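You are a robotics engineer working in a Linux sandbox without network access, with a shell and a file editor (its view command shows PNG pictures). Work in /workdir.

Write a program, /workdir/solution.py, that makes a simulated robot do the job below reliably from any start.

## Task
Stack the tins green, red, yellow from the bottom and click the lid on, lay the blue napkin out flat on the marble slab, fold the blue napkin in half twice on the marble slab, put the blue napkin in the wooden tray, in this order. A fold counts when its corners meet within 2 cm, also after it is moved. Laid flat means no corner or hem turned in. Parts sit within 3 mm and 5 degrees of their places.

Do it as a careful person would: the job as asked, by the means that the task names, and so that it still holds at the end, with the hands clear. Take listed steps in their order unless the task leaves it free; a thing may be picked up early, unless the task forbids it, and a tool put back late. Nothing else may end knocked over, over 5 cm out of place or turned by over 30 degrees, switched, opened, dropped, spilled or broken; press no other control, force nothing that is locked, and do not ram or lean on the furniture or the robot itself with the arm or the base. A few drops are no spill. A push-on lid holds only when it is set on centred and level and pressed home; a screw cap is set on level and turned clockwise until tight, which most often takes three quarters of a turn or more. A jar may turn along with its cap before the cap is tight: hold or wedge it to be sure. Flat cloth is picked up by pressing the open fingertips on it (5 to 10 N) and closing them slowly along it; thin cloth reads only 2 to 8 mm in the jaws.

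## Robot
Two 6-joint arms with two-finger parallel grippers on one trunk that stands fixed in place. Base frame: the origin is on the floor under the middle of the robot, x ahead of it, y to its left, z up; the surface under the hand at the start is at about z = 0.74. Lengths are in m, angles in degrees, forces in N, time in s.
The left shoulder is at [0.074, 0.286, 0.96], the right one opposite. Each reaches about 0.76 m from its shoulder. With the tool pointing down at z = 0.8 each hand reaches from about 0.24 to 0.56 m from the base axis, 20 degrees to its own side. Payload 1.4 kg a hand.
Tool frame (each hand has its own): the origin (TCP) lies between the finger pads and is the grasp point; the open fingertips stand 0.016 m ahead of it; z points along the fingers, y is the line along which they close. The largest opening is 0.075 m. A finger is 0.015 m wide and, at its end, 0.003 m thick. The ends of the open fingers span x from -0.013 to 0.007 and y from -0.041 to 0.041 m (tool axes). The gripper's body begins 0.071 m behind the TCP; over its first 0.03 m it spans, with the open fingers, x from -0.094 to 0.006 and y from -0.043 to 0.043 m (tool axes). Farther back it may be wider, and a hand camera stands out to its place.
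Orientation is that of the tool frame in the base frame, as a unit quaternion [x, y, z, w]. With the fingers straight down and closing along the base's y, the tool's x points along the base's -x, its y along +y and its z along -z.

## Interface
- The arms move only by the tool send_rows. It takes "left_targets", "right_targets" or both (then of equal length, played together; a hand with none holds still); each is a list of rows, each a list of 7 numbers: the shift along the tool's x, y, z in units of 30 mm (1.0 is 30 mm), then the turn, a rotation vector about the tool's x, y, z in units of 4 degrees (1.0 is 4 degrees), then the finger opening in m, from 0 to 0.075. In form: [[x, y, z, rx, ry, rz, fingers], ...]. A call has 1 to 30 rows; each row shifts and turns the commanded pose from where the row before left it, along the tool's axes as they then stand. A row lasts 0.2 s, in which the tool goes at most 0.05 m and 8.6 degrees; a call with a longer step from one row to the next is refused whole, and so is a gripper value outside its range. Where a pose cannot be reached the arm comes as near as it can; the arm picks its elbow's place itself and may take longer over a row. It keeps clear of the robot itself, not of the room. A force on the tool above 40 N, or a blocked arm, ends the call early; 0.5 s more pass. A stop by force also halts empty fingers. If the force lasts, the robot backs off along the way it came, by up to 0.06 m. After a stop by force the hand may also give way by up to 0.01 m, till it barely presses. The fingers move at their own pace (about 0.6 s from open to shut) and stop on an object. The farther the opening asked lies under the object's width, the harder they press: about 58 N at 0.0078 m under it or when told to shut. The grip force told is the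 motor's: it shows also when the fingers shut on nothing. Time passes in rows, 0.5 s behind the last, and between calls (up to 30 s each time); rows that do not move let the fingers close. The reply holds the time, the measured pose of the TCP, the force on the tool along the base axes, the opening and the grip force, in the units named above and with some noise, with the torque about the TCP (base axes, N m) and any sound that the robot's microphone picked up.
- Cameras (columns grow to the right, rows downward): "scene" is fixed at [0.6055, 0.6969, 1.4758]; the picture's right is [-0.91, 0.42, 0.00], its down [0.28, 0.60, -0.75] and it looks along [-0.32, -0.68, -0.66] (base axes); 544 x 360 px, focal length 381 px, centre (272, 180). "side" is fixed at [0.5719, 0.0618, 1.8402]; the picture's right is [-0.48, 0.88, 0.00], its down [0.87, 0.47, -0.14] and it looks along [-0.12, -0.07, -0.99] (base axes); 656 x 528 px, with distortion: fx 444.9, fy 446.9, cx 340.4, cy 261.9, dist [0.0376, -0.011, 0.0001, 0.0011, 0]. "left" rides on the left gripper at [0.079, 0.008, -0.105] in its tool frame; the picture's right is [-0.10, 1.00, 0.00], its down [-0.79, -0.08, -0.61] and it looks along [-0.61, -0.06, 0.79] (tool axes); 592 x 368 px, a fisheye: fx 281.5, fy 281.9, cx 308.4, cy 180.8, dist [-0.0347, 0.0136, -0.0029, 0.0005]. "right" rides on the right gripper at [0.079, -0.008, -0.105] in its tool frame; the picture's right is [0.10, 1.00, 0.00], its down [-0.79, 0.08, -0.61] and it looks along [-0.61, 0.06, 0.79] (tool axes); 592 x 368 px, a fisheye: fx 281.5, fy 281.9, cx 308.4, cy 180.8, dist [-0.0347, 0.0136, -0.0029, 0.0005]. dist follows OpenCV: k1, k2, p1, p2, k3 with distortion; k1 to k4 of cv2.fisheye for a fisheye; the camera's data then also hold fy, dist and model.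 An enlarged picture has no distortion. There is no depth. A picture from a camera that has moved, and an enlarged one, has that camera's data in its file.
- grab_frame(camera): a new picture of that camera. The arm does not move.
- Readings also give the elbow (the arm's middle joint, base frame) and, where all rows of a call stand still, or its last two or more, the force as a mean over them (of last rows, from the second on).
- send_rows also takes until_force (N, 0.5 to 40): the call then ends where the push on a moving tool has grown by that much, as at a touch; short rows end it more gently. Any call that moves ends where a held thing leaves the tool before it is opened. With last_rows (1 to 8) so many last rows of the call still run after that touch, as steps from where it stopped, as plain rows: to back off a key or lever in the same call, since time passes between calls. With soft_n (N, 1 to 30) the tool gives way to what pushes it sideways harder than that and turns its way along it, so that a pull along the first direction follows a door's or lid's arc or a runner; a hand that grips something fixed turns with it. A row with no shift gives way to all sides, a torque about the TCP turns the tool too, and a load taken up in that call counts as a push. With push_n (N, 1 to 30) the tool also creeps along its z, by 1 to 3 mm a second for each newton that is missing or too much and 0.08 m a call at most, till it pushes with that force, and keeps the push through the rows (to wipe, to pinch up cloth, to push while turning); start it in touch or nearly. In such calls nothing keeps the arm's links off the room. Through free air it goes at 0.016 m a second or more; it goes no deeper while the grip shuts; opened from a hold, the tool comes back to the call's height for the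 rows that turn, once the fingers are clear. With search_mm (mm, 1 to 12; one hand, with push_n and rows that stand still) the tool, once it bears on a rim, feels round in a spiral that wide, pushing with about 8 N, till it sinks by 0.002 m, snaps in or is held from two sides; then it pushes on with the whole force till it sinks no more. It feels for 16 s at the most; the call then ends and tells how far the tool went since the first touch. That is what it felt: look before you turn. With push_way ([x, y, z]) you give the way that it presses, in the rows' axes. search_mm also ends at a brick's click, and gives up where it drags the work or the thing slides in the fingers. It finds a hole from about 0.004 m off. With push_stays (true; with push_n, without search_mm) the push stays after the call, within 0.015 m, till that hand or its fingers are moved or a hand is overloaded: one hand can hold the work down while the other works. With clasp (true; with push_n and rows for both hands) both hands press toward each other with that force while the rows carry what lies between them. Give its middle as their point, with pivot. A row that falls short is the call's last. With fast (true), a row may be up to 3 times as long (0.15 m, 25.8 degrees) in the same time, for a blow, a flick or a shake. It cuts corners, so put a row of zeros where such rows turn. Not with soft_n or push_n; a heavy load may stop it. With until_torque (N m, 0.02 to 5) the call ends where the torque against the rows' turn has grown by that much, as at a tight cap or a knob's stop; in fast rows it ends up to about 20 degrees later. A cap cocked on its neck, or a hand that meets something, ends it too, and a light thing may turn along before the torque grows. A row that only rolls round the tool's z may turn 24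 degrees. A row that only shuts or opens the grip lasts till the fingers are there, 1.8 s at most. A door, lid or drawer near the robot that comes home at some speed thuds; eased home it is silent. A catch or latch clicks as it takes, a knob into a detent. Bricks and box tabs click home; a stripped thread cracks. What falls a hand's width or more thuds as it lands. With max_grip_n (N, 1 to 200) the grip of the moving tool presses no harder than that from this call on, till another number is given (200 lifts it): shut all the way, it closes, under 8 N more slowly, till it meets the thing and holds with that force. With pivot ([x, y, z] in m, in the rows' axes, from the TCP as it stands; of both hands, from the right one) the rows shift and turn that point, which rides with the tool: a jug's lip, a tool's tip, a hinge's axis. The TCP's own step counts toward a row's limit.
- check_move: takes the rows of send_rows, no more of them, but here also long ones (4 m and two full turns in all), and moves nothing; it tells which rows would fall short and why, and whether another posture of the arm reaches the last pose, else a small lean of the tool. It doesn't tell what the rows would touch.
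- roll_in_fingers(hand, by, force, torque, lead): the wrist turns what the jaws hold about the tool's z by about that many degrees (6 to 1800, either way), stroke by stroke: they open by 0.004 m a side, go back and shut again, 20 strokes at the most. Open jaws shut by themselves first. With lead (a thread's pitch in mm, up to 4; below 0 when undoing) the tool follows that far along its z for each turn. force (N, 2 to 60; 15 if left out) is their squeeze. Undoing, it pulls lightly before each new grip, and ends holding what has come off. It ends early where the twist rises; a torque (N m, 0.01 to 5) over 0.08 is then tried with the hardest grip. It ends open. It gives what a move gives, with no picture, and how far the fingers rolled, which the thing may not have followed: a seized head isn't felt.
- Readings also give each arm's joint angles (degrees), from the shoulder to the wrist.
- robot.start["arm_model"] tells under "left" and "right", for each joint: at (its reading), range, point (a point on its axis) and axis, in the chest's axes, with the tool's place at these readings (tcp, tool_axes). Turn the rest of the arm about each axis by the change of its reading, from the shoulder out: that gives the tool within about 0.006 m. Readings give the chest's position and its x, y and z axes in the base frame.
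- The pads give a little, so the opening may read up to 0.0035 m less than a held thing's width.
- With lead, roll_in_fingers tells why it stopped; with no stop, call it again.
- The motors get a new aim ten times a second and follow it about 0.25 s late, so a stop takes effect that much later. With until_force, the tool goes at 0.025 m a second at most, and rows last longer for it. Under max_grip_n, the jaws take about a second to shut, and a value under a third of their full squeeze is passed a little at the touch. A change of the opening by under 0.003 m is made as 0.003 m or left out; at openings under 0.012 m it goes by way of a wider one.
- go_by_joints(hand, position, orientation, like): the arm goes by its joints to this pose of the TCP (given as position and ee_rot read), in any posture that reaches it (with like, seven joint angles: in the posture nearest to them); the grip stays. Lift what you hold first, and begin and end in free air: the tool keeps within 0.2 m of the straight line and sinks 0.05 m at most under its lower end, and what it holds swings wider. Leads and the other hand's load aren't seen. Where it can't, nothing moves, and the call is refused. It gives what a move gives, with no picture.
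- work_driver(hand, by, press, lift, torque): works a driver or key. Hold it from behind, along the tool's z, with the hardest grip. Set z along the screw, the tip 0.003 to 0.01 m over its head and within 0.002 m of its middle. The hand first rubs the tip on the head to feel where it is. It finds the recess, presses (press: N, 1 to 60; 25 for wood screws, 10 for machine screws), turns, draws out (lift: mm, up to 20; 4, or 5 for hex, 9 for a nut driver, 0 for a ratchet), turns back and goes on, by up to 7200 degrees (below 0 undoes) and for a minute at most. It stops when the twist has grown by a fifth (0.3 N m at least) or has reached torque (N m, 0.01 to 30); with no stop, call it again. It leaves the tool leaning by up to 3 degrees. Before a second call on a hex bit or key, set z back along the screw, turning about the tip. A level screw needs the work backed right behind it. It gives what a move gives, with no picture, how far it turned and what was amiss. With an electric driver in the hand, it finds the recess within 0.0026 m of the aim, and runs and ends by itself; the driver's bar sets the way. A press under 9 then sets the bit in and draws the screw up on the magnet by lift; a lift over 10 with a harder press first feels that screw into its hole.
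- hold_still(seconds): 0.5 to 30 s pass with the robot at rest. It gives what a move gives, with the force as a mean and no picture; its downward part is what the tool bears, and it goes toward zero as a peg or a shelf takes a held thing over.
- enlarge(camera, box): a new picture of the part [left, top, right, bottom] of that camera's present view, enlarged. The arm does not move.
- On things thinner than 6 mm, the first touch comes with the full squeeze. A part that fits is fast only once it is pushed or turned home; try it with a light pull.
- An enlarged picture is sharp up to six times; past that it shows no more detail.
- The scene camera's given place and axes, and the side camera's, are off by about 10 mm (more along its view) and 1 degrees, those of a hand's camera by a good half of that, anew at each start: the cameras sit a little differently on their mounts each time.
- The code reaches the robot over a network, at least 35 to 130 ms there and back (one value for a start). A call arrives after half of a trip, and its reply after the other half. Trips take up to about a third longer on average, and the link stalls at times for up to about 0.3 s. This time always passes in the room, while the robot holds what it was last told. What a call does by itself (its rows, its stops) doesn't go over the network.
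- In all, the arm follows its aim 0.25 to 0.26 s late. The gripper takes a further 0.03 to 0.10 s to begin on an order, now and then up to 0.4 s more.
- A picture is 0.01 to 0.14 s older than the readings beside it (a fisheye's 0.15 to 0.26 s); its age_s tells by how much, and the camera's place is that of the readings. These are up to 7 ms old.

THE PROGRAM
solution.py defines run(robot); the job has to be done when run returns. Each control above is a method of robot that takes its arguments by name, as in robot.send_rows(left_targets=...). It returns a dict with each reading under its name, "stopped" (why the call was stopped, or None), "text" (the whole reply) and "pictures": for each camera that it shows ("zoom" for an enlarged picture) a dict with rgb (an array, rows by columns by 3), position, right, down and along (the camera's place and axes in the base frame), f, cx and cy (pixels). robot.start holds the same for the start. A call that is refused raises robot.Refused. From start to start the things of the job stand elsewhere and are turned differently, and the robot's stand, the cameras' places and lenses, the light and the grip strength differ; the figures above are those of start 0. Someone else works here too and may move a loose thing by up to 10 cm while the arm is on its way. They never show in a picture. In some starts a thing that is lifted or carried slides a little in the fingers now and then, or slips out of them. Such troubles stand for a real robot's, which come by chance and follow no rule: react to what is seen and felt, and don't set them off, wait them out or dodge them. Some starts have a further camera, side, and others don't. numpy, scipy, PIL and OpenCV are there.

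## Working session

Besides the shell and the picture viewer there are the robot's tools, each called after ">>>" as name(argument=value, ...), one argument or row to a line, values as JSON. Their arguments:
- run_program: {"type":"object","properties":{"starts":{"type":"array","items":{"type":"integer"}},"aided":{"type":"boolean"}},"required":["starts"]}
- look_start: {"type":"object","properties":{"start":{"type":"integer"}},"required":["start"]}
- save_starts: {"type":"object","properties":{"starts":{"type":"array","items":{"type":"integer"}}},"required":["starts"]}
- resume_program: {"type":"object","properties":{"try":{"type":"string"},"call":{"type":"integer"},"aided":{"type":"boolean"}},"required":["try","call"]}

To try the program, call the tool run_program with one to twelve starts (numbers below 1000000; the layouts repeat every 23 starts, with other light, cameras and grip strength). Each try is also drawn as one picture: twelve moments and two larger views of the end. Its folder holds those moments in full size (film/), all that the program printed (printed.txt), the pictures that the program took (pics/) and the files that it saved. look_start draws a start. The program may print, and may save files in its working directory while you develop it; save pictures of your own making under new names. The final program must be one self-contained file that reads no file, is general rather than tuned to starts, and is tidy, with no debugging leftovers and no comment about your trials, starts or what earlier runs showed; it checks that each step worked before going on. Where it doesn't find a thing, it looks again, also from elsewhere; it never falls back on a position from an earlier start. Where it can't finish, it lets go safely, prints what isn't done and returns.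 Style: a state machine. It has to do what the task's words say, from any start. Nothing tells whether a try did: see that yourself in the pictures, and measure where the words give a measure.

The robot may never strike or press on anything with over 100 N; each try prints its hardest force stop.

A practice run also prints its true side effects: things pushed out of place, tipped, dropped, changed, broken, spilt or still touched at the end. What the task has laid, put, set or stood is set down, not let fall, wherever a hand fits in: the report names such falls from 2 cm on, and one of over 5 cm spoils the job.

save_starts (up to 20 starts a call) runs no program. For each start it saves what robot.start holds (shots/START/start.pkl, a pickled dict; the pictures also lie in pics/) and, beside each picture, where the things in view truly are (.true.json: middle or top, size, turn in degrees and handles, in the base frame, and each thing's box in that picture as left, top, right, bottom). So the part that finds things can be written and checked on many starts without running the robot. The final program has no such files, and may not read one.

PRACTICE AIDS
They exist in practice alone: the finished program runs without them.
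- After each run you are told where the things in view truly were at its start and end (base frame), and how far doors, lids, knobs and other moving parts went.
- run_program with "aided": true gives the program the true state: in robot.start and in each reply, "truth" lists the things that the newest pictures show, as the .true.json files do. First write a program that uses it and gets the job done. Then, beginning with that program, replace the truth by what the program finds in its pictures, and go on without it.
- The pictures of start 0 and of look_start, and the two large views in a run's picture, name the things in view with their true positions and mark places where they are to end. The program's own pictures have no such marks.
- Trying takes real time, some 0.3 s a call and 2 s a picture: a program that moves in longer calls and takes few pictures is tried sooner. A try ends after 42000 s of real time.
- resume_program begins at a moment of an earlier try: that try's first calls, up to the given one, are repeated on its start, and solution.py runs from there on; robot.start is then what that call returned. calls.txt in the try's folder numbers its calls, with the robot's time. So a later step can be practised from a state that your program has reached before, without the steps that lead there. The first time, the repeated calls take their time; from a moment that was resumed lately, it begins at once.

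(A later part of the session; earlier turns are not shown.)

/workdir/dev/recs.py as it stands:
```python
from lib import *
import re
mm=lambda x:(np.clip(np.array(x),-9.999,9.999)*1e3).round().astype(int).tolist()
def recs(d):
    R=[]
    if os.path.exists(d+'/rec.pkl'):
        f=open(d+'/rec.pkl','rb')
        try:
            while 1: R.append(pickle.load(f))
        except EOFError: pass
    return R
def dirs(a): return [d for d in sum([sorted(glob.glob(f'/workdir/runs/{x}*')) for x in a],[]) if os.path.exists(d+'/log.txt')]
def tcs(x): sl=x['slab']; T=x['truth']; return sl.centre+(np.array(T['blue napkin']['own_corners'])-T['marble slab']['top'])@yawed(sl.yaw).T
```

```bash
cd /workdir; cat src/b3_napkin.py; ls runs/235_start176 runs/235_start176/v | head -60
```

```text
# ---------------------------------------------------------------- seeing the napkin and the tray

def looks_like_tray(rgb):
    red, green, blue = np.moveaxis(rgb, -1, 0)
    return (green - blue < 0.49 * (red - blue)) & (red > 1.25 * blue) & (green > 0.42 * red) & (red > 40)


def find_tray(view, around):
    """The tray's place near a point, on that level, and how well a reddish square fits there."""
    plan = Plan(around, 0.3, 0.002)
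    rgb = view.sample(plan.points)
    napkin = morph(blueness(rgb) > 0.16, cv2.MORPH_CLOSE, 8)
    votes = np.where(looks_like_tray(rgb) | napkin, 1.0 - 0.3 * napkin, -1.0 * (looks_like_wood(rgb) | looks_like_marble(rgb)))
    return best_square(plan, votes * view.shows(plan.points), TRAY_SIDE)


def blueness(rgb):
    return np.log((rgb[..., 2] + 12) / (rgb[..., 0] + 12))


def tints(views, points, unseen=0.0):
    """The blueness at points, each from the first view that shows it."""
    found = np.select([view.shows(points) for view in views], [blueness(view.sample(points)) for view in views], unseen)
    return np.clip(found, -0.18, 0.3).astype(np.float32)


def nearest_stripe(views, point, across):
    """The shift from a point to the middle of the nearest of the stripes that lie side by side along a direction."""
    steps, between_colours = np.arange(-62, 63) / 2000, 0.09
    strip = point + steps[:, None, None] * across + np.linspace(-0.012, 0.012, 25)[:, None] * np.cross(UP, across)
    paleness = between_colours - tints(views, strip, between_colours).mean(1)
    shifts = steps[np.abs(steps) <= CHECK_PITCH / 2]
    stripes = np.maximum(STRIPE_WIDTH - np.abs(wrap(steps - shifts[:, None], CHECK_PITCH)), 0)
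    return shifts[np.argmax(stripes @ (paleness * np.hanning(len(steps))))] * across


def find_top_corner(views, corner, legs, pale_hems):
    """The top layer's corner near a corner of the outline, found by the check that begins there, and how well that fits."""
    steps = np.arange(-7, 68) / 1000
    points = corner + 0.002 * UP + np.dstack(np.meshgrid(steps, steps)) @ legs
    stripes = [(np.arange(0.5, 40) / 1000 + STRIPE_WIDTH * (not pale)) % CHECK_PITCH < STRIPE_WIDTH for pale in pale_hems]
    check = np.outer(2 - stripes[1], 2 - stripes[0]).astype(np.float32)
    fits = cv2.matchTemplate(*(cv2.GaussianBlur(image, (0, 0), 1.5) for image in (tints(views, points), check)), cv2.TM_CCOEFF_NORMED)
    best = np.unravel_index(np.argmax(fits - 5 * norm(points - corner)[:len(fits), :len(fits)]), fits.shape)
    return points[best], fits[best]


def cloth_beyond(view, point, legs):
    """How far cloth shows beyond a point, against the first of a corner's legs."""
    steps = np.arange(50) / 1000
    points = point + np.dstack(np.meshgrid(-steps, np.arange(-14, 15) / 1000)) @ legs
    cloth = (tints([view], points, -1) > PALE_TINT) & (view.sample(points)[..., 0] < view.glare)
    return steps[morph(cloth, cv2.MORPH_OPEN, 2).any(0)].max(initial=0)


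def morph(mask, operation, radius):
    kernel = cv2.getStructuringElement(cv2.MORPH_ELLIPSE, (2 * radius + 1, 2 * radius + 1))
    return cv2.morphologyEx(mask.astype(np.uint8), operation, kernel) > 0


def weave_of(blue, mask):
    """The local direction of the check, as complex numbers with four times its bearing."""
    down, across = np.gradient(cv2.GaussianBlur(blue.astype(np.float32), (0, 0), 2))
    weights = np.hypot(down, across) * morph(mask, cv2.MORPH_ERODE, 4)
    angles = 4 * np.arctan2(down, across)
    real, imaginary, total = (cv2.GaussianBlur(weights * part, (0, 0), 14) for part in (np.cos(angles), np.sin(angles), 1))
    return (real + 1j * imaginary) / (total + 1e-4)


def fit_line(points, start, end, doubt=0.02):
    """Shifts the ends of a stretch sideways, by about doubt at most, onto the line that most of the points follow."""
    along = unit(level(end - start))
    across = np.cross(UP, along)
    shares = (points - start) @ along / norm(level(end - start))
    shifts = consensus(np.c_[1 - shares, shares], (points - start) @ across, np.ones(len(points)), np.full(2, doubt), 0.003)
    return np.array([start, end]) + shifts[:, None] * across


def legs_of(corners):
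    """For each corner of a four-sided figure, the directions of its sides: lengthwise, then across."""
    return unit(corners[[[1, 3], [0, 2], [3, 1], [2, 0]]] - corners[:, None])


class Cloth:
    """The napkin's silhouette on a plan with millimetre cells, pieced together from views: its blue, with a pale fringe."""

    def __init__(self, plan, views, fringe=9):
        self.plan, self.views = plan, views
        shown, blue, stripes = np.zeros((3, *plan.points.shape[:2]), bool)
        for view in views:
            rgb, fresh = view.sample(plan.points), view.shows(plan.points) & ~shown
            tint = cv2.GaussianBlur(blueness(rgb), (0, 0), 1)
            blue |= morph(fresh & (tint > 0.16) & (rgb[..., 2] > rgb[..., 0] + 14), cv2.MORPH_OPEN, 1)
            stripes |= fresh & (tint > PALE_TINT) & (rgb[..., 0] < view.glare)
            shown |= fresh
        stripes = morph(stripes & morph(blue, cv2.MORPH_DILATE, fringe), cv2.MORPH_OPEN, 2)
        labels, _ = ndimage.label(ndimage.binary_fill_holes(morph(blue | stripes, cv2.MORPH_CLOSE, 9)))
        self.mask = mask = (labels > 0) & (labels == np.bincount(labels.ravel(), blue.ravel()).argmax())
        self.share = mask.sum() * (plan.cell / NAPKIN_SIDE) ** 2
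        if self.share < 0.03:
            raise Setback("the napkin is not in sight")
        self.centre = plan.points[mask].mean(0)
        self.hidden = plan.points[morph(mask, cv2.MORPH_DILATE, 12) & ~shown][::40]
        columns, rows = cv2.findContours(mask.astype(np.uint8), cv2.RETR_EXTERNAL, cv2.CHAIN_APPROX_NONE)[0][0][::3, 0].T
        weave = weave_of(blue, mask)
        self.evenness = abs(weave[mask].mean())
        border, weave = plan.points[rows, columns], weave[rows, columns]
        inward = unit(np.cross(np.roll(border, -6, 0) - np.roll(border, 6, 0), UP))
        behind, ahead = (unit(level(np.roll(border, steps, 0) - border)) for steps in (12, -12))
        hemness, *leg_fits = (np.real(weave * np.exp(-4j * bearing(way))) for way in (inward, behind, ahead))
        cornerness = np.maximum(np.min(leg_fits, axis=0), 0) * np.cross(behind, ahead)[:, 2]
        in_view = morph(shown, cv2.MORPH_ERODE, 6)[rows, columns]
        if in_view.sum() < 20:
            raise Setback("the napkin's edge is not in sight")
        self.outline, self.inward, self.hemness, self.cornerness = (part[in_view] for part in (border, inward, hemness, cornerness))

    def near_hem(self):
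        """The right and left end of the longest straight hem that faces the robot."""
        facing = (self.inward[:, 0] > 0.6) & (self.hemness > 0.2)
        if facing.sum() >= 20:
            points = self.outline[facing]
            start, end = fit_line(points, *(np.median(points, 0) + [[0, -0.15, 0], [0, 0.15, 0]]), 0.08)
            along = unit(end - start)
            places, offsets = np.array([along, np.cross(along, UP)]) @ (self.outline - start).T
            hem = places[facing & (np.abs(offsets) < 0.012) & (np.abs(self.inward @ along) < 0.4)]
            if len(hem) >= 20:
                places = places[(np.abs(offsets) < 0.015) & (places > hem.min() - 0.025) & (places < hem.max() + 0.025)]
                return start + np.array([[places.min()], [places.max()]]) * along
        return np.array([self.centre, self.centre])

    def box(self):
        """The corners of the smallest rectangle round the outline: near right, far right, far left, near left."""
        box = self.plan.place(cv2.boxPoints(cv2.minAreaRect(self.plan.cells(self.outline).astype(np.float32))))
        return at_height(box[np.argsort(bearing(box - box.mean(0)))], self.centre[2])

    def corners(self):
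        """The corners of the best four-sided figure, in the same order."""
        lines = []
        for start, end in zip(self.box, np.roll(self.box, -1, 0)):
            inward = np.cross(UP, unit(end - start))
            points = self.outline[(self.inward @ inward > 0.8) & ((self.outline - start) @ inward < 0.05)]
            lines.append(np.cross(*at_height(fit_line(points, start, end), 1.0)))
        crossings = np.cross(np.roll(lines, 1, 0), lines)
        crossings = at_height(crossings / crossings[:, 2:], self.centre[2])
        return np.array([self.sharpen(*corner) for corner in zip(crossings, legs_of(crossings))])

    def sharpen(self, corner, legs):
        """Moves a corner to where the stretches of the outline next to it would meet."""
        for _ in range(2):
            places = ((self.outline - corner) @ np.linalg.pinv(legs)).T
            beside = (np.abs(places) < 0.015) & (np.abs(places[::-1] - 0.025) < 0.011)
            corner = corner + (np.array([np.median(np.r_[off[near], 0]) for off, near in zip(places, beside)]) + 0.0007) @ legs
        return corner

    def outermost(self, corner, legs):
        """Moves a corner till its legs just take in all layers that lie there."""
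        for reach in (0.07, 0.04):
            places = np.r_[(self.outline - corner) @ np.linalg.pinv(legs), [[0, 0]]]
            corner = corner + (np.percentile(places[places.max(1) < reach], 4, axis=0) + 0.001) @ legs
        return corner

    def tip(self, index):
        """The point of the outline that sticks out most at a corner."""
        return self.outline[np.argmin(self.outline @ legs_of(self.corners)[index].sum(0))]

    def hem_tint(self, inward):
        return np.median(tints(self.views, self.outline[self.inward @ inward > 0.9] + STRIPE_WIDTH / 2 * inward))

    def pale_hems(self):
        """For each corner and each of its legs, whether the check begins with a stripe that way."""
        return np.array([[self.hem_tint(leg) < self.hem_tint(-leg) for leg in legs] for legs in legs_of(self.corners)])

    def mismatch(self, corner, legs, pale_hems):
        """How far apart the layers seem to end at a corner of the outline; a top corner that is not flat counts as farther off."""
        corner = self.outermost(corner, legs)
        top, fit = find_top_corner(self.views, corner, legs, pale_hems)
        return max(norm(level(top - corner)), self.gaps(corner[None])[0] - 0.002) + 0.07 * max(0.95 - fit, 0)

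    def has_unbroken_check(self, corner, legs):
        """Whether the check runs on from a corner across the quartered napkin, as it does when no layer is turned back."""
        steps = np.arange(18, 143) / 1000
        face = cv2.GaussianBlur(tints(self.views, corner + 0.002 * UP + np.dstack(np.meshgrid(steps, steps)) @ legs), (0, 0), 1.5)
        return cv2.matchTemplate(face[58:, 58:], face[:59, :59], cv2.TM_CCOEFF_NORMED).max() > 0.6

    def gaps(self, points):
        """How far points lie from the outline."""
        return cdist(points[:, :2], self.outline[:, :2]).min(1)

    def has_sharp_corners(self):
        """Whether no tip is turned in; the one where the pale hems cross looks like marble, and so may seem blunt."""
        palest = np.argmin([sum(map(self.hem_tint, legs)) for legs in legs_of(self.corners)])
        return np.delete(self.gaps(self.corners), palest).max() < 0.0058
runs/235_start176:
calls.txt
ck
film
film.png
log.txt
n
pics
printed.txt
rec.pkl
solution.py
v

runs/235_start176/v:
0009.pkl
0013.pkl
0017.pkl
0021.pkl
0025.pkl
0030.pkl
0034.pkl
0038.pkl
0042.pkl
0046.pkl
0050.pkl
0056.pkl
0060.pkl
0064.pkl
0068.pkl
0072.pkl
0076.pkl
0080.pkl
0084.pkl
0088.pkl
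0092.pkl
0096.pkl
0102.pkl
0108.pkl
0114.pkl
0119.pkl
0122.pkl
0130.pkl
0136.pkl
0144.pkl
0148.pkl
0154.pkl
0159.pkl
0162.pkl
0168.pkl
0172.pkl
0178.pkl
0182.pkl
0193.pkl
0199.pkl
0205.pkl
0208.pkl
0221.pkl
0227.pkl
0233.pkl
0237.pkl
```

```bash
cd /workdir/dev; cat mkpk.py; echo ------; cat t_pk6.py; ls -la /workdir/dev/*.pkl /workdir/*.pkl /tmp/*.pkl 2>/dev/null | head
```

```text
from recs import *
def lastviews(d,n,k):
    fs=[f for f in sorted(glob.glob(d+'/v/*.pkl')) if int(f[-8:-4])<=n][-k:]
    return [lv(f) for f in fs]
def nviews(d,n):
    r=[(int(m[1]),int(m[2])) for m in re.finditer(r'\[(\d+) .*seen \S+ (\d+)',open(d+'/log.txt').read())]
    return [x for x in r if x[0]<=n][-1]
def ground(sl,c,reach=0.3):
    return Plan(at_height(c,sl.centre[2]),reach,0.001)
if __name__=='__main__':
  os.makedirs('pk',exist_ok=True)
  for d in dirs(sys.argv[1:]):
    R=recs(d); o=None
    for i,r in enumerate(R):
        if r['tag']=='before fold_once': b=r
        if r['tag']=='after fold_once':
            o=cdist(b['est'],b['true']).argmin(1); xs=lastviews(d,*nviews(d,b['n']))
            pale=Cloth(ground(xs[0]['slab'],b['est'].mean(0)),[x['v'] for x in xs]).pale_hems()
        if r['tag'] in('after fold_twice','after put_away','after fold_once') and o is not None:
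            n,k=nviews(d,r['n']); xs=lastviews(d,n,k); more=[lv(f) for f in sorted(glob.glob(d+'/v/*.pkl')) if n<int(f[-8:-4])<=r['n']]
            xs=more[::-1]+xs
            pickle.dump(dict(d=d,n=r['n'],tag=r['tag'][6:],files=[f"{d}/v/{x['n']:04d}.pkl" for x in xs],true=r['true'][o],pale=pale,est=r['est'],r=r['r']),open(f"pk/{r['tag'][6:]}_{d.split('/')[-1]}_{r['n']}.pkl",'wb'))
------
from t_pk3 import *
rows=[]
for pat in ('fold_twice','put_away'):
  for p,c,co in packets(pat):
    T=p['true']; legs=legs_of(co)[0]; b=c.outermost(co[0],legs); f,fit=find_top_corner(c.views,b,legs,p['pale'][0]); e=c.mismatch(co[0],legs,p['pale'][0]); inv=np.linalg.pinv(legs)
    pl=(c.outline-b)@inv
    W=np.median(pl[(pl[:,0]>0.12)&(abs(pl[:,1]-0.045)<0.02),0]); L=np.median(pl[(pl[:,1]>0.12)&(abs(pl[:,0]-0.04)<0.02),1])
    rows.append(dict(pat=pat,name=f"{p['d'].split('start')[1]}@{p['n']}",t=cdist(T[:,:2],T[:,:2]).max(),t3=cdist(T,T).max(),e=e,f=(f-b)@inv,fit=fit,W=W,L=L,T=(T-b)@inv,ev=c.evenness,share=c.share,gap=c.gaps(b[None])[0]))
pickle.dump(rows,open('rows.pkl','wb'))
for pat in ('fold_twice','put_away'):
  print(pat)
  for r in sorted((r for r in rows if r['pat']==pat and (r['e']<0.021 or r['t']<0.02)),key=lambda r:r['e']):
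    print(r['name'],'e',mm(r['e']),'t',mm(r['t']),mm(r['t3']),'f',mm(r['f']),f"{r['fit']:.2f}",'WL',mm(r['W']),mm(r['L']),f"ev{r['ev']:.2f}",str(mm(r['T'])).replace(' ',''))
-rw-r--r-- 1 agent agent 1550224 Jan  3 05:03 /workdir/dev/cal1.pkl
-rw-r--r-- 1 agent agent  446435 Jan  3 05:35 /workdir/dev/cal5.pkl
-rw-r--r-- 1 agent agent 1012166 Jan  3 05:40 /workdir/dev/cal6.pkl
-rw-r--r-- 1 agent agent   28926 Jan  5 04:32 /workdir/dev/rows.pkl
```

```bash
cd /workdir; grep -E "NOTE (review|final|packet|laid)|RESULT fold_once" runs/235*/log.txt | sed 's/runs\/235_start//; s/\/log.txt//' | cut -c1-200 | head -70
```

```text
161:[772 1154s 3365r]   RESULT fold_once 14
165:[529 716s 1573r]   RESULT fold_once 31
165:[1006 1544s 4202r]   RESULT fold_once 5
165:[1079 1648s 4400r] NOTE review [4, 1, 0] [[-3, 2, 8], [-11, 8, 14]]
165:[1086 1654s 4426r] NOTE laid tip [-18, 7, 13] low [[3, 3, 3], [-5, 5, 13]] top [[-20, 10, 25], [-17, 0, 28]] z [-0.2  0.5 -0.9]
165:[1106 1678s 4466r] NOTE final tip [-193, -496, 278] low [[3, 2, 5], [0, 3, 7]] top [[-6, 10, 6], [5, 2, 11]] z [ 0.3 -0.2 -0.9]
165:[1106 1678s 4466r] NOTE packet [[7, -2, 0], [-7, 153, 0], [-163, 140, 0], [-151, -18, 0]]
166:[677 988s 2360r]   RESULT fold_once 22
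166:[845 1282s 3272r]   RESULT fold_once 7
166:[941 1425s 3654r] NOTE review [10, 9, 0] [[-11, -8, 4], [-14, -4, 1]]
166:[948 1432s 3701r] NOTE laid tip [-18, 10, 13] low [[6, -1, 1], [3, -10, 1]] top [[-18, -3, 25], [-18, -5, 28]] z [-0.   0.6 -0.8]
166:[964 1461s 3781r] NOTE final tip [-206, -570, 280] low [[5, -4, 1], [1, -12, 1]] top [[3, -6, 6], [8, -9, 5]] z [ 0.3 -0.3 -0.9]
166:[964 1461s 3781r] NOTE packet [[9, -12, 0], [-9, 142, 0], [-160, 135, 0], [-144, -23, 0]]
168:[504 683s 1301r]   RESULT fold_once 4
168:[599 827s 1669r] NOTE review [3, -4, 0] [[-9, 0, 9], [-4, -5, 12]]
168:[606 833s 1728r] NOTE laid tip [-19, 7, 13] low [[6, 0, 1], [12, -1, 2]] top [[-21, 0, 22], [-22, 5, 29]] z [ 0.1  0.6 -0.8]
168:[622 855s 1794r] NOTE final tip [-207, -669, 279] low [[4, -6, 2], [8, -7, 3]] top [[10, -2, 9], [6, -4, 10]] z [ 0.3 -0.3 -0.9]
168:[622 855s 1794r] NOTE packet [[12, -7, 0], [-15, 150, 0], [-173, 126, 0], [-147, -34, 0]]
168:[1032 1551s 3956r]   RESULT fold_once 12
169:[699 1122s 3040r]   RESULT fold_once 37
171:[555 840s 2412r]   RESULT fold_once 13
171:[680 1028s 2898r] NOTE review [6, 9, 0] [[-7, 1, 1], [-8, -1, 4]]
171:[687 1035s 2949r] NOTE laid tip [-17, 9, 15] low [[7, -3, 1], [5, -3, 5]] top [[-20, 7, 5], [-19, 3, 25]] z [-0.   0.7 -0.7]
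171:[703 1059s 3024r] NOTE final tip [-204, -653, 280] low [[8, -4, 1], [7, -5, 2]] top [[-13, 2, 13], [-6, -6, 20]] z [ 0.3 -0.3 -0.9]
171:[703 1059s 3024r] NOTE packet [[6, -6, 0], [-9, 153, 0], [-165, 130, 0], [-142, -27, 0]]
172:[542 782s 1934r]   RESULT fold_once 5
172:[614 893s 2266r] NOTE review [4, 3, 0] [[-4, -2, 1], [-5, -1, 6]]
172:[621 900s 2322r] NOTE laid tip [-18, 10, 14] low [[18, 10, 1], [17, 9, 9]] top [[-19, 1, 25], [-19, -1, 27]] z [ 0.   0.7 -0.8]
172:[637 924s 2400r] NOTE final tip [-199, -590, 281] low [[17, 7, 1], [16, 6, 9]] top [[10, 5, 18], [-1, 1, 31]] z [ 0.3 -0.2 -0.9]
172:[637 924s 2400r] NOTE packet [[17, 3, 0], [-5, 158, 0], [-155, 127, 0], [-127, -32, 0]]
172:[815 1217s 3325r]   RESULT fold_once 3
172:[889 1331s 3680r] NOTE review [3, 4, 0] [[1, 0, 1], [-4, -2, 8]]
172:[896 1338s 3736r] NOTE laid tip [-18, 10, 14] low [[0, -2, 0], [-4, -5, 4]] top [[-17, 12, 14], [-16, -3, 27]] z [-0.   0.7 -0.8]
172:[912 1360s 3797r] NOTE final tip [-198, -603, 281] low [[0, -4, 1], [-4, -7, 4]] top [[-5, 5, 17], [8, -9, 2]] z [ 0.3 -0.2 -0.9]
172:[912 1360s 3797r] NOTE packet [[10, -6, 0], [8, 145, 0], [-151, 148, 0], [-151, -13, 0]]
173:[602 793s 1979r]   RESULT fold_once 3
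173:[678 901s 2285r] NOTE review [7, 4, 0] [[0, 2, 2], [-6, -3, 3]]
173:[685 908s 2336r] NOTE laid tip [-18, 11, 14] low [[9, 4, 1], [3, -2, 2]] top [[-19, 0, 23], [-19, -3, 27]] z [ 0.   0.7 -0.7]
173:[701 931s 2405r] NOTE final tip [-201, -651, 281] low [[11, 2, 1], [5, -3, 1]] top [[-2, -8, 8], [9, -2, 10]] z [ 0.3 -0.3 -0.9]
173:[701 931s 2405r] NOTE packet [[13, -5, 0], [-10, 154, 0], [-164, 136, 0], [-147, -19, 0]]
173:[1039 1481s 3833r]   RESULT fold_once 14
173:[1109 1582s 4153r] NOTE review [4, 19, 0] [[-5, -1, 4], [-3, -15, 10]]
173:[1116 1589s 4190r] NOTE laid tip [-18, 10, 15] low [[3, 1, 4], [3, -16, 5]] top [[-22, -4, 24], [-21, 2, 24]] z [ 0.1  0.7 -0.7]
173:[1136 1615s 4236r] NOTE final tip [-200, -672, 279] low [[6, -2, 3], [6, -17, 8]] top [[7, -5, 4], [2, 2, 6]] z [ 0.3 -0.3 -0.9]
173:[1136 1615s 4236r] NOTE packet [[12, -14, 0], [-14, 148, 0], [-166, 125, 0], [-148, -32, 0]]
176:[597 854s 1665r]   RESULT fold_once 9
176:[691 1000s 2082r] NOTE review [9, -4, 0] [[-9, 1, 1], [1, 13, 2]]
176:[698 1007s 2138r] NOTE laid tip [-19, 11, 14] low [[-6, 3, 1], [4, 15, 1]] top [[-21, 0, 21], [-21, -3, 26]] z [ 0.   0.7 -0.7]
176:[718 1034s 2205r] NOTE final tip [-198, -658, 281] low [[-7, 0, 1], [3, 11, 1]] top [[-7, -10, 4], [3, -8, 5]] z [ 0.3 -0.2 -0.9]
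176:[718 1034s 2205r] NOTE packet [[4, -8, 0], [8, 149, 0], [-151, 152, 0], [-153, -6, 0]]
178:[681 996s 1979r]   RESULT fold_once 9
178:[791 1156s 2445r] NOTE review [-3, -5, 0] [[-3, 1, 10], [2, -2, 14]]
178:[798 1163s 2511r] NOTE laid tip [-19, 8, 12] low [[-4, -1, 0], [2, -3, 2]] top [[-18, 8, 6], [-17, 16, 23]] z [-0.1  0.5 -0.9]
178:[811 1182s 2578r] NOTE final tip [-77, 14, 258] low [[-4, -2, 5], [1, -3, 8]] top [[-17, 5, 4], [-43, 9, 19]] z [ 0.2  0.3 -0.9]
178:[811 1182s 2578r] NOTE packet [[3, -2, 0], [-5, 157, 0], [-149, 145, 0], [-136, -10, 0]]
180:[545 774s 1835r]   RESULT fold_once 8
180:[639 929s 2216r] NOTE review [1, 3, 0] [[-2, 1, 9], [0, -2, 12]]
180:[646 936s 2281r] NOTE laid tip [-20, 7, 13] low [[1, 2, 1], [3, 1, 2]] top [[-16, -7, 21], [-17, -2, 30]] z [-0.1  0.5 -0.9]
180:[658 953s 2353r] NOTE final tip [-195, -434, 281] low [[3, 2, 2], [5, 0, 3]] top [[8, -2, 14], [-6, -14, 23]] z [ 0.3 -0.2 -0.9]
180:[658 953s 2353r] NOTE packet [[14, -22, 0], [-19, 149, 0], [-162, 134, 0], [-143, -24, 0]]
```

```bash
cd /workdir/dev; cat t_pk3.py | head -30; timeout 200 python mkpk.py 235 2>&1 | tail -3; timeout 300 python t_pk6.py 2>&1 | cut -c1-150
```

```text
from recs import *
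def packets(pat):
    for f in sorted(glob.glob(f'/workdir/dev/pk/{pat}*')):
        p=pickle.load(open(f,'rb')); xs=[lv(g) for g in p['files']]; sl=xs[0]['slab']; z=sl.centre[2]-0.005*(p['tag']=='put_away')
        c=Cloth(Plan(at_height(p['est'].mean(0),z),0.2,0.001),[x['v'] for x in xs],int(os.environ.get('FR',18))); co=at_height(c.corners,sl.centre[2])
        if p['tag']!='fold_once': co=np.roll(co,-norm(co-np.median(p['true'],0)).argmin(),0)
        yield p,c,co
def crop(p,c,corner,legs,marks,text,s=0.00025,hi=0.06):
    vs=c.views; e=corner+0.002*UP; T=p['true']
    P=e+np.dstack(np.meshgrid(np.arange(hi,-0.012,-s),np.arange(-0.012,hi,s)))@legs[::-1]
    im=u8(vs[0].sample(P)*1.2); inv=np.linalg.pinv(legs)
    def px(p): p=vs[0].eye+(p-vs[0].eye)*(e[2]-vs[0].eye[2])/(p[2]-vs[0].eye[2]); a,b=(p-e)@inv; return (int((hi-b)/s),int((0.012+a)/s))
    for q in c.outline: cv2.circle(im,px(q),1,(255,255,0),-1)
    for q,col in zip(T,[(255,0,0),(255,160,0),(0,255,0),(0,110,0)]): cv2.circle(im,px(q),3,col,-1)
    for q,col in zip(marks,[(255,0,0),(255,0,255),(0,255,255),(0,0,0)]):
        if q is not None: cv2.drawMarker(im,px(q),col,0,12)
    cv2.putText(im,f"{p['d'].split('start')[1]}@{p['n']} {text}",(1,im.shape[0]-5),0,0.5,(255,0,0),2); return im
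if __name__=='__main__':
  ims=[]
  for p,c,co in packets(sys.argv[1]):
    T=p['true']; legs=legs_of(co)[0]; b=c.outermost(co[0],legs); f=find_top_corner(c.views,b,legs,p['pale'][0])[0]; e=c.mismatch(co[0],legs,p['pale'][0])
    ims.append((cdist(T[:,:2],T[:,:2]).max(),crop(p,c,co[0],legs,[f,b],f"t{mm(cdist(T[:,:2],T[:,:2]).max())}/{mm(cdist(T,T).max())} e{mm(e)} z{mm(T[0,2]-co[0,2])}")))
  save('v',montage([i for _,i in sorted(ims,key=lambda x:x[0])],5))
fold_twice
110@1410 e 2 t 16 16 f [-1, 2] 0.97 WL 157 155 ev0.56 [[-1,3],[0,2],[15,1],[2,4]]
105@632 e 4 t 5 8 f [1, 4] 0.96 WL 161 158 ev0.59 [[-1,2],[1,-3],[3,0],[4,0]]
133@807 e 5 t 22 22 f [3, 3] 0.93 WL 159 162 ev0.59 [[6,5],[1,-1],[4,20],[10,16]]
99@766 e 5 t 14 14 f [3, 3] 0.93 WL 166 159 ev0.60 [[7,5],[0,4],[13,4],[14,5]]
103@658 e 6 t 17 21 f [1, 3] 0.91 WL 161 157 ev0.57 [[0,6],[15,13],[9,7],[12,4]]
168@622 e 6 t 7 10 f [5, 4] 0.97 WL 162 162 ev0.64 [[4,6],[6,2],[1,5],[3,9]]
110@706 e 7 t 19 19 f [-1, 1] 0.96 WL 160 159 ev0.60 [[1,4],[2,1],[3,15],[3,20]]
97@1602 e 7 t 17 19 f [-1, 0] 0.94 WL 162 156 ev0.61 [[0,2],[0,3],[11,11],[16,8]]
142@616 e 7 t 15 15 f [1, 6] 0.93 WL 162 159 ev0.60 [[1,7],[1,1],[3,14],[7,15]]
101@1444 e 8 t 13 14 f [4, 1] 0.92 WL 159 157 ev0.63 [[6,1],[9,-1],[0,10],[1,9]]
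166@964 e 8 t 9 9 f [6, 5] 0.96 WL 157 154 ev0.57 [[6,6],[3,2],[0,9],[8,4]]
142@1082 e 8 t 9 12 f [-1, 8] 0.95 WL 163 164 ev0.64 [[2,10],[7,3],[9,12],[10,10]]
149@1029 e 8 t 227 227 f [8, -2] 0.96 WL 152 173 ev0.51 [[161,157],[0,-2],[2,20],[7,12]]
92@1391 e 9 t 29 29 f [8, 4] 0.97 WL 169 158 ev0.59 [[8,6],[1,5],[29,15],[16,0]]
102@540 e 9 t 18 19 f [1, 9] 0.95 WL 165 157 ev0.59 [[0,12],[6,3],[10,3],[13,-1]]
101@870 e 10 t 20 20 f [-2, 2] 0.90 WL 158 161 ev0.62 [[1,8],[8,-1],[4,14],[1,18]]
143@850 e 10 t 24 24 f [3, 9] 0.95 WL 157 166 ev0.59 [[4,12],[4,4],[0,27],[10,22]]
176@718 e 11 t 23 23 f [0, 10] 0.94 WL 161 158 ev0.58 [[-1,11],[1,1],[9,11],[20,1]]
138@983 e 11 t 6 12 f [1, 7] 0.90 WL 162 159 ev0.62 [[4,6],[5,2],[6,3],[8,3]]
127@538 e 12 t 24 25 f [11, 3] 0.97 WL 161 163 ev0.62 [[14,4],[5,0],[4,23],[0,24]]
172@912 e 12 t 19 24 f [2, 8] 0.90 WL 156 162 ev0.56 [[14,18],[-1,5],[2,17],[5,13]]
158@659 e 12 t 10 10 f [2, 9] 0.91 WL 162 155 ev0.58 [[2,9],[1,-1],[4,9],[8,4]]
140@787 e 12 t 16 24 f [-1, 7] 0.88 WL 164 148 ev0.61 [[-2,14],[7,2],[9,3],[10,3]]
173@701 e 12 t 16 18 f [1, 10] 0.92 WL 162 160 ev0.62 [[-1,15],[4,4],[3,8],[8,1]]
108@907 e 13 t 27 28 f [4, 4] 0.91 WL 161 161 ev0.56 [[5,7],[11,0],[0,26],[4,24]]
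93@1032 e 14 t 14 14 f [4, 13] 0.95 WL 161 156 ev0.55 [[3,16],[3,2],[0,13],[2,7]]
171@703 e 14 t 22 25 f [3, 8] 0.87 WL 159 156 ev0.57 [[2,15],[11,21],[1,2],[2,1]]
103@948 e 14 t 22 22 f [9, 4] 0.89 WL 160 161 ev0.52 [[19,13],[5,5],[19,-1],[-1,8]]
119@1346 e 15 t 40 40 f [1, 14] 0.93 WL 153 172 ev0.58 [[2,14],[18,4],[14,44],[4,23]]
155@997 e 16 t 11 11 f [3, 0] 0.77 WL 160 155 ev0.62 [[5,4],[3,7],[7,3],[3,13]]
117@816 e 17 t 11 18 f [1, 9] 0.84 WL 163 156 ev0.61 [[1,11],[6,3],[4,7],[9,3]]
102@1354 e 17 t 24 26 f [8, 13] 0.94 WL 165 162 ev0.58 [[9,14],[17,0],[2,20],[7,11]]
139@641 e 17 t 23 24 f [-1, 17] 0.97 WL 160 160 ev0.59 [[-1,19],[3,6],[9,5],[9,-1]]
117@1525 e 18 t 179 179 f [6, -3] 0.80 WL 162 164 ev0.44 [[128,124],[1,-1],[5,11],[5,7]]
127@1110 e 18 t 24 25 f [-1, 18] 0.97 WL 158 165 ev0.57 [[-2,20],[14,2],[-1,20],[3,10]]
146@927 e 19 t 27 29 f [14, 3] 0.89 WL 162 161 ev0.56 [[27,17],[5,2],[6,8],[0,14]]
135@679 e 19 t 65 65 f [7, 15] 0.91 WL 169 160 ev0.57 [[8,24],[2,2],[0,17],[64,8]]
119@844 e 21 t 28 29 f [4, 12] 0.83 WL 160 165 ev0.58 [[15,27],[3,1],[7,17],[5,12]]
165@1106 e 22 t 14 14 f [11, 14] 0.89 WL 158 160 ev0.53 [[14,13],[5,3],[7,7],[5,5]]
173@1136 e 22 t 19 20 f [17, 6] 0.90 WL 165 161 ev0.56 [[17,7],[10,3],[13,4],[-2,6]]
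154@1351 e 26 t 15 18 f [4, 11] 0.74 WL 161 158 ev0.60 [[13,13],[6,-1],[6,9],[12,6]]
139@1214 e 28 t 20 21 f [-1, 6] 0.77 WL 171 150 ev0.56 [[4,9],[23,6],[15,8],[23,1]]
180@658 e 28 t 18 28 f [4, 12] 0.74 WL 174 155 ev0.53 [[10,19],[22,2],[24,5],[26,7]]
172@637 e 51 t 19 35 f [28, 7] 0.62 WL 160 152 ev0.55 [[3,19],[4,7],[4,1],[4,0]]
put_away
110@1450 e 2 t 15 15 f [-1, 2] 0.96 WL 157 155 ev0.60 [[-5,2],[-5,0],[9,-2],[-3,-1]]
168@662 e 3 t 6 7 f [2, 1] 0.96 WL 159 162 ev0.62 [[0,2],[2,-1],[-2,0],[1,5]]
97@1642 e 6 t 13 16 f [-2, -2] 0.94 WL 166 157 ev0.63 [[-1,0],[0,0],[8,2],[12,0]]
166@1004 e 6 t 11 11 f [2, 5] 0.95 WL 156 156 ev0.57 [[0,6],[1,0],[-2,6],[6,-2]]
101@1489 e 7 t 7 7 f [0, 1] 0.93 WL 160 160 ev0.64 [[0,1],[4,-2],[-2,2],[-2,3]]
176@760 e 7 t 21 21 f [-3, 6] 0.94 WL 162 159 ev0.60 [[-3,7],[-1,1],[5,7],[16,-1]]
149@1068 e 7 t 229 229 f [6, -2] 0.93 WL 161 180 ev0.55 [[151,152],[-3,-1],[-2,23],[3,17]]
92@1437 e 7 t 28 28 f [3, 5] 0.94 WL 165 156 ev0.56 [[3,6],[1,4],[27,13],[14,-1]]
155@1050 e 8 t 7 7 f [-2, 1] 0.88 WL 156 157 ev0.58 [[0,3],[-1,5],[5,1],[0,6]]
142@1121 e 11 t 13 13 f [-1, 10] 0.93 WL 162 162 ev0.60 [[-1,10],[4,0],[8,3],[9,1]]
172@951 e 11 t 17 22 f [-1, 7] 0.89 WL 158 167 ev0.58 [[7,19],[1,3],[-4,16],[-1,12]]
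127@582 e 14 t 20 20 f [12, 4] 0.94 WL 159 161 ev0.58 [[15,5],[5,-2],[1,15],[-2,16]]
110@746 e 15 t 19 20 f [-2, 14] 0.93 WL 163 165 ev0.58 [[-2,17],[9,-1],[7,11],[6,16]]
127@1155 e 18 t 25 26 f [-2, 17] 0.94 WL 160 168 ev0.57 [[-1,18],[17,-1],[3,9],[5,-1]]
142@654 e 18 t 16 16 f [-1, 14] 0.89 WL 157 161 ev0.60 [[-3,16],[3,1],[0,7],[4,8]]
171@811 e 18 t 22 25 f [5, 6] 0.80 WL 160 155 ev0.54 [[4,10],[13,15],[3,-2],[0,-3]]
139@1266 e 19 t 20 20 f [-3, 6] 0.87 WL 168 156 ev0.55 [[4,6],[23,7],[16,10],[23,-1]]
138@1026 e 19 t 15 16 f [0, 14] 0.88 WL 162 156 ev0.56 [[0,13],[6,0],[6,1],[7,0]]
119@1386 e 19 t 40 41 f [-1, 16] 0.91 WL 160 171 ev0.57 [[1,15],[18,1],[12,40],[4,17]]
102@1397 e 19 t 25 26 f [10, 13] 0.93 WL 168 167 ev0.57 [[11,14],[18,0],[0,21],[5,15]]
173@753 e 20 t 16 16 f [1, 12] 0.84 WL 164 167 ev0.61 [[-1,15],[6,2],[4,7],[8,2]]
102@581 e 20 t 25 25 f [2, 17] 0.91 WL 170 169 ev0.60 [[1,18],[11,4],[13,3],[18,-3]]
140@830 e 20 t 23 24 f [-2, 12] 0.83 WL 167 156 ev0.56 [[-6,16],[8,0],[10,-2],[10,-1]]
101@918 e 21 t 20 20 f [-1, 8] 0.79 WL 164 164 ev0.62 [[3,12],[10,0],[1,12],[-4,15]]
173@1175 e 23 t 19 19 f [16, 4] 0.87 WL 170 160 ev0.58 [[17,5],[12,0],[12,0],[-2,3]]
154@1397 e 38 t 20 22 f [28, 12] 0.84 WL 159 160 ev0.51 [[2,19],[0,-1],[-3,6],[4,2]]
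```

```bash
cd /workdir/dev; cat t_laid3.py; cat recs.py; grep -n "def close_up" -A14 *.py | head -40; grep -n "def snapshot" -B1 -A22 ../src/c_rig.py; grep -n "def look" -A22 ../src/c_rig.py; grep -n "def go_look" -A40 ../src/c_rig.py
```

```text
from t_laid import *
rows={r['name']:r for r in pickle.load(open('rows.pkl','rb'))}
def hem_ahead(view,tip,legs):
    steps=np.arange(50)/1000
    points=tip+np.dstack(np.meshgrid(-steps,np.arange(-14,15)/1000))@legs
    cloth=(tints([view],points,-1)>-0.115)&(view.sample(points)[...,0]<view.glare)
    return steps[morph(cloth,cv2.MORPH_OPEN,2).any(0)].max(initial=0),cloth
ims=[]
for d,r,o,xs,fin in laids(sys.argv[1:]):
    v=xs[2]['v']; sl=xs[2]['slab']; tip=r['tips']['right'][:3,3]; T=r['true'][o]; F=fin['true'][o]
    base=at_height(tip,sl.centre[2]); e,cl=hem_ahead(v,base,np.array([-AHEAD,LEFT])); name=d.split('start')[1]
    q=rows.get(f"{name}@{fin['n']}"); mis=[x for x in recs(d) if x['tag']=='mismatch' and x['n']==fin['n']]
    j0=[l for l in open(d+'/log.txt') if 'NOTE in hand' in l and int(l[1:].split()[0])<r['n']][-1].split(']] ')[1].split()[0]
    print(name,r['n'],'side' if v.eye[2]-base[2]<0.1 else 'up','true',mm(T[2:,0]-tip[0]),'est',mm(e),'corner-tip',mis and mm((mis[0]['corner']-tip)[0]),'FINAL',mm((F[:2]-F[2:]).mean(0)[:2]),'t',q and mm(q['t']),'e',q and mm(q['e']),'W',q and mm(q['W']),'jaw',j0,r['jaws']['right'],r['jaws']['left'])
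from lib import *
import re
mm=lambda x:(np.clip(np.array(x),-9.999,9.999)*1e3).round().astype(int).tolist()
def recs(d):
    R=[]
    if os.path.exists(d+'/rec.pkl'):
        f=open(d+'/rec.pkl','rb')
        try:
            while 1: R.append(pickle.load(f))
        except EOFError: pass
    return R
def dirs(a): return [d for d in sum([sorted(glob.glob(f'/workdir/runs/{x}*')) for x in a],[]) if os.path.exists(d+'/log.txt')]
def tcs(x): sl=x['slab']; T=x['truth']; return sl.centre+(np.array(T['blue napkin']['own_corners'])-T['marble slab']['top'])@yawed(sl.yaw).T
clothhooks.py:9:def close_up(rig,arm,r=0.06): rig.snapshot(arm,ring(arm.tip,r))
clothhooks.py-10-def script(f,*ck):
clothhooks.py-11-    global run
clothhooks.py-12-    def run(robot):
clothhooks.py-13-        job=quick(robot,*ck)
clothhooks.py-14-        try: f(job,job.rig,ClothHands(job.rig))
clothhooks.py-15-        except Exception: log(traceback.format_exc())
clothhooks.py-16-        log('END')
clothhooks.py-17-LASTN={}
clothhooks.py-18-def _ci(c,r,plan,views,*a): LASTN['views']=list(views)
clothhooks.py-19-_wrap(Cloth,'__init__',_ci)
clothhooks.py-20-def _dump():
clothhooks.py-21-    os.makedirs('n',exist_ok=True); pickle.dump(LASTN['d'],open(f"n/{LASTN['d']['n']:04d}.pkl",'wb'))
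clothhooks.py-22-def _obs(n,r,centre,*a):
clothhooks.py-23-    c=n.cloth; im=np.zeros(c.plan.points.shape,np.uint8)
338-
339:    def snapshot(self, arm, points):
340-        """An enlarged picture from a hand's camera that takes in the points, with the robot masked out."""
341-        self.wait()
342-        lens = arm.lens
343-        lens.frame = arm.pose @ arm.camera_in_hand()
344-        pixels = np.clip(lens.project(points), [60, 0], lens.size - [60, 0])
345-        low = np.minimum(pixels.min(0), lens.size - 100)
346-        box = np.r_[low, np.maximum(pixels.max(0), low + [100, 40])]
347-        view = View(self.robot.enlarge(camera=arm.name, box=[int(v) for v in box])["pictures"]["zoom"], arm.balance)
348-        view.frame = lens.frame
349-        view.cover(apply(arm.pose, PALM_SHAPE))
350-        for side in (-1, 1):
351-            view.cover(apply(arm.pose, (FINGER_SHAPE + [0, arm.opening / 2, 0]) * [1, side, 1]))
352-        other = self.other(arm)
353-        for middle, radius in zip(other.balls(other.angles), ARM_RADII):
354-            view.cover(middle + ring(0, radius) @ turn_onto(UP, middle - view.eye).T)
355-        return view
356-
357-    def register(self, arm, view, spread, doubts):
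358-        """Corrects a view's pose, and the arm's play with it, by the slab's edges; returns those edges."""
359-        def camera(play):
360-            return arm.true_pose(arm.angles, play=play) @ arm.camera_in_hand()
361-
312:    def lookouts(self, arm, middle, heights, count=6000):
313-        """Reachable, clear hand poses around a point, and their joint angles."""
314-        random = self.random.uniform
315-        swing = arm.outward(middle) + random(-0.7, 0.7, count)
316-        tips = at_height(arm.chain.foot + random(0.15, 0.62, (count, 1)) * heading(swing), self.table + random(*heights, count))
317-        poses = hand_pose(tips, swing + random(-1.8, 1.8, count), random(0, 0.9, count), swing + random(-1.2, 1.2, count))
318-        poses = poses[(arm.chain.solve(poses)[1] > 7) & (tips[:, 0] > 0.24) & (np.abs(swing) < 1.2)]
319-        angles = arm.solve(poses)[0]
320-        clear = self.clearance(arm, angles) > 0.03
321-        return poses[clear], angles[clear]
322-
323-    def go_look(self, arm, points, steepness=1.0, away_from=None):
324-        """Takes an open hand to where its camera sees the points at about that sine of slope, and returns the view."""
325-        poses, angles = self.lookouts(arm, points.mean(0), (0.14, 0.45))
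326-        eyes = (poses @ arm.camera_in_hand())[:, :3, 3]
327-        score = (4 * self.sight(arm, poses, points).mean(1) - 2 * np.abs(unit(eyes[:, None] - points)[..., 2] - steepness).mean(1)
328-                 - 0.05 * np.abs(angles - arm.angles).max(1))
329-        if away_from is not None:
330-            score += 3 * np.minimum(norm(eyes - away_from), 0.2)
331-        best = np.argsort(-score)[:30]
332-        direct = self.clearance(arm, np.linspace(arm.angles, angles[best], 12)[2:]).min(0) > 0.025
333-        for choice in best[np.argsort(-score[best] - 0.3 * direct)][::10]:
334-            with contextlib.suppress(Setback):
--
369:    def look(self, arm, points):
370-        arm.play = np.zeros(6)
371-        view = self.snapshot(arm, points)
372-        self.register(arm, view, Arm.PLAY, [0.02])
373-        return view
374-
375-    # ------------------------------------------------------------ calibrating
376-
377-    def locate_slab(self):
378-        """Finds the slab roughly, from the hands' present places or else from others."""
379-        for swing in (None, 0.0, -0.6, 0.6):
380-            if swing is not None:
381-                self.swing({arm: arm.solve(hand_pose(at_height(arm.chain.foot + 0.27 * heading(swing), 1.0), swing, 0.25))[0]
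382-                            for arm in self.arms})
383-            cameras = HANDS + ("scene",)
384-            views = [View(self.robot.grab_frame(camera=name)["pictures"][name]) for name in cameras]
385-            score, slab = max((find_slab(view) for view in views), key=lambda found: found[0])
386-            if score > 0.45:
387-                self.slab = slab
388-                return
389-        raise Setback("the marble slab is not in sight")
390-
391-    def measure_fingertips(self, arm):
323:    def go_look(self, arm, points, steepness=1.0, away_from=None):
324-        """Takes an open hand to where its camera sees the points at about that sine of slope, and returns the view."""
325-        poses, angles = self.lookouts(arm, points.mean(0), (0.14, 0.45))
326-        eyes = (poses @ arm.camera_in_hand())[:, :3, 3]
327-        score = (4 * self.sight(arm, poses, points).mean(1) - 2 * np.abs(unit(eyes[:, None] - points)[..., 2] - steepness).mean(1)
328-                 - 0.05 * np.abs(angles - arm.angles).max(1))
329-        if away_from is not None:
330-            score += 3 * np.minimum(norm(eyes - away_from), 0.2)
331-        best = np.argsort(-score)[:30]
332-        direct = self.clearance(arm, np.linspace(arm.angles, angles[best], 12)[2:]).min(0) > 0.025
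333-        for choice in best[np.argsort(-score[best] - 0.3 * direct)][::10]:
334-            with contextlib.suppress(Setback):
335-                self.travel(arm, poses[choice])
336-                return self.look(arm, points)
337-        raise Setback(f"the {arm.name} arm cannot get to where it would see")
338-
339-    def snapshot(self, arm, points):
340-        """An enlarged picture from a hand's camera that takes in the points, with the robot masked out."""
341-        self.wait()
342-        lens = arm.lens
343-        lens.frame = arm.pose @ arm.camera_in_hand()
344-        pixels = np.clip(lens.project(points), [60, 0], lens.size - [60, 0])
345-        low = np.minimum(pixels.min(0), lens.size - 100)
346-        box = np.r_[low, np.maximum(pixels.max(0), low + [100, 40])]
347-        view = View(self.robot.enlarge(camera=arm.name, box=[int(v) for v in box])["pictures"]["zoom"], arm.balance)
348-        view.frame = lens.frame
349-        view.cover(apply(arm.pose, PALM_SHAPE))
350-        for side in (-1, 1):
351-            view.cover(apply(arm.pose, (FINGER_SHAPE + [0, arm.opening / 2, 0]) * [1, side, 1]))
352-        other = self.other(arm)
353-        for middle, radius in zip(other.balls(other.angles), ARM_RADII):
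354-            view.cover(middle + ring(0, radius) @ turn_onto(UP, middle - view.eye).T)
355-        return view
356-
357-    def register(self, arm, view, spread, doubts):
358-        """Corrects a view's pose, and the arm's play with it, by the slab's edges; returns those edges."""
359-        def camera(play):
360-            return arm.true_pose(arm.angles, play=play) @ arm.camera_in_hand()
361-
362-        for doubt in doubts:
363-            edges = slab_edges(view, self.slab, doubt)
```

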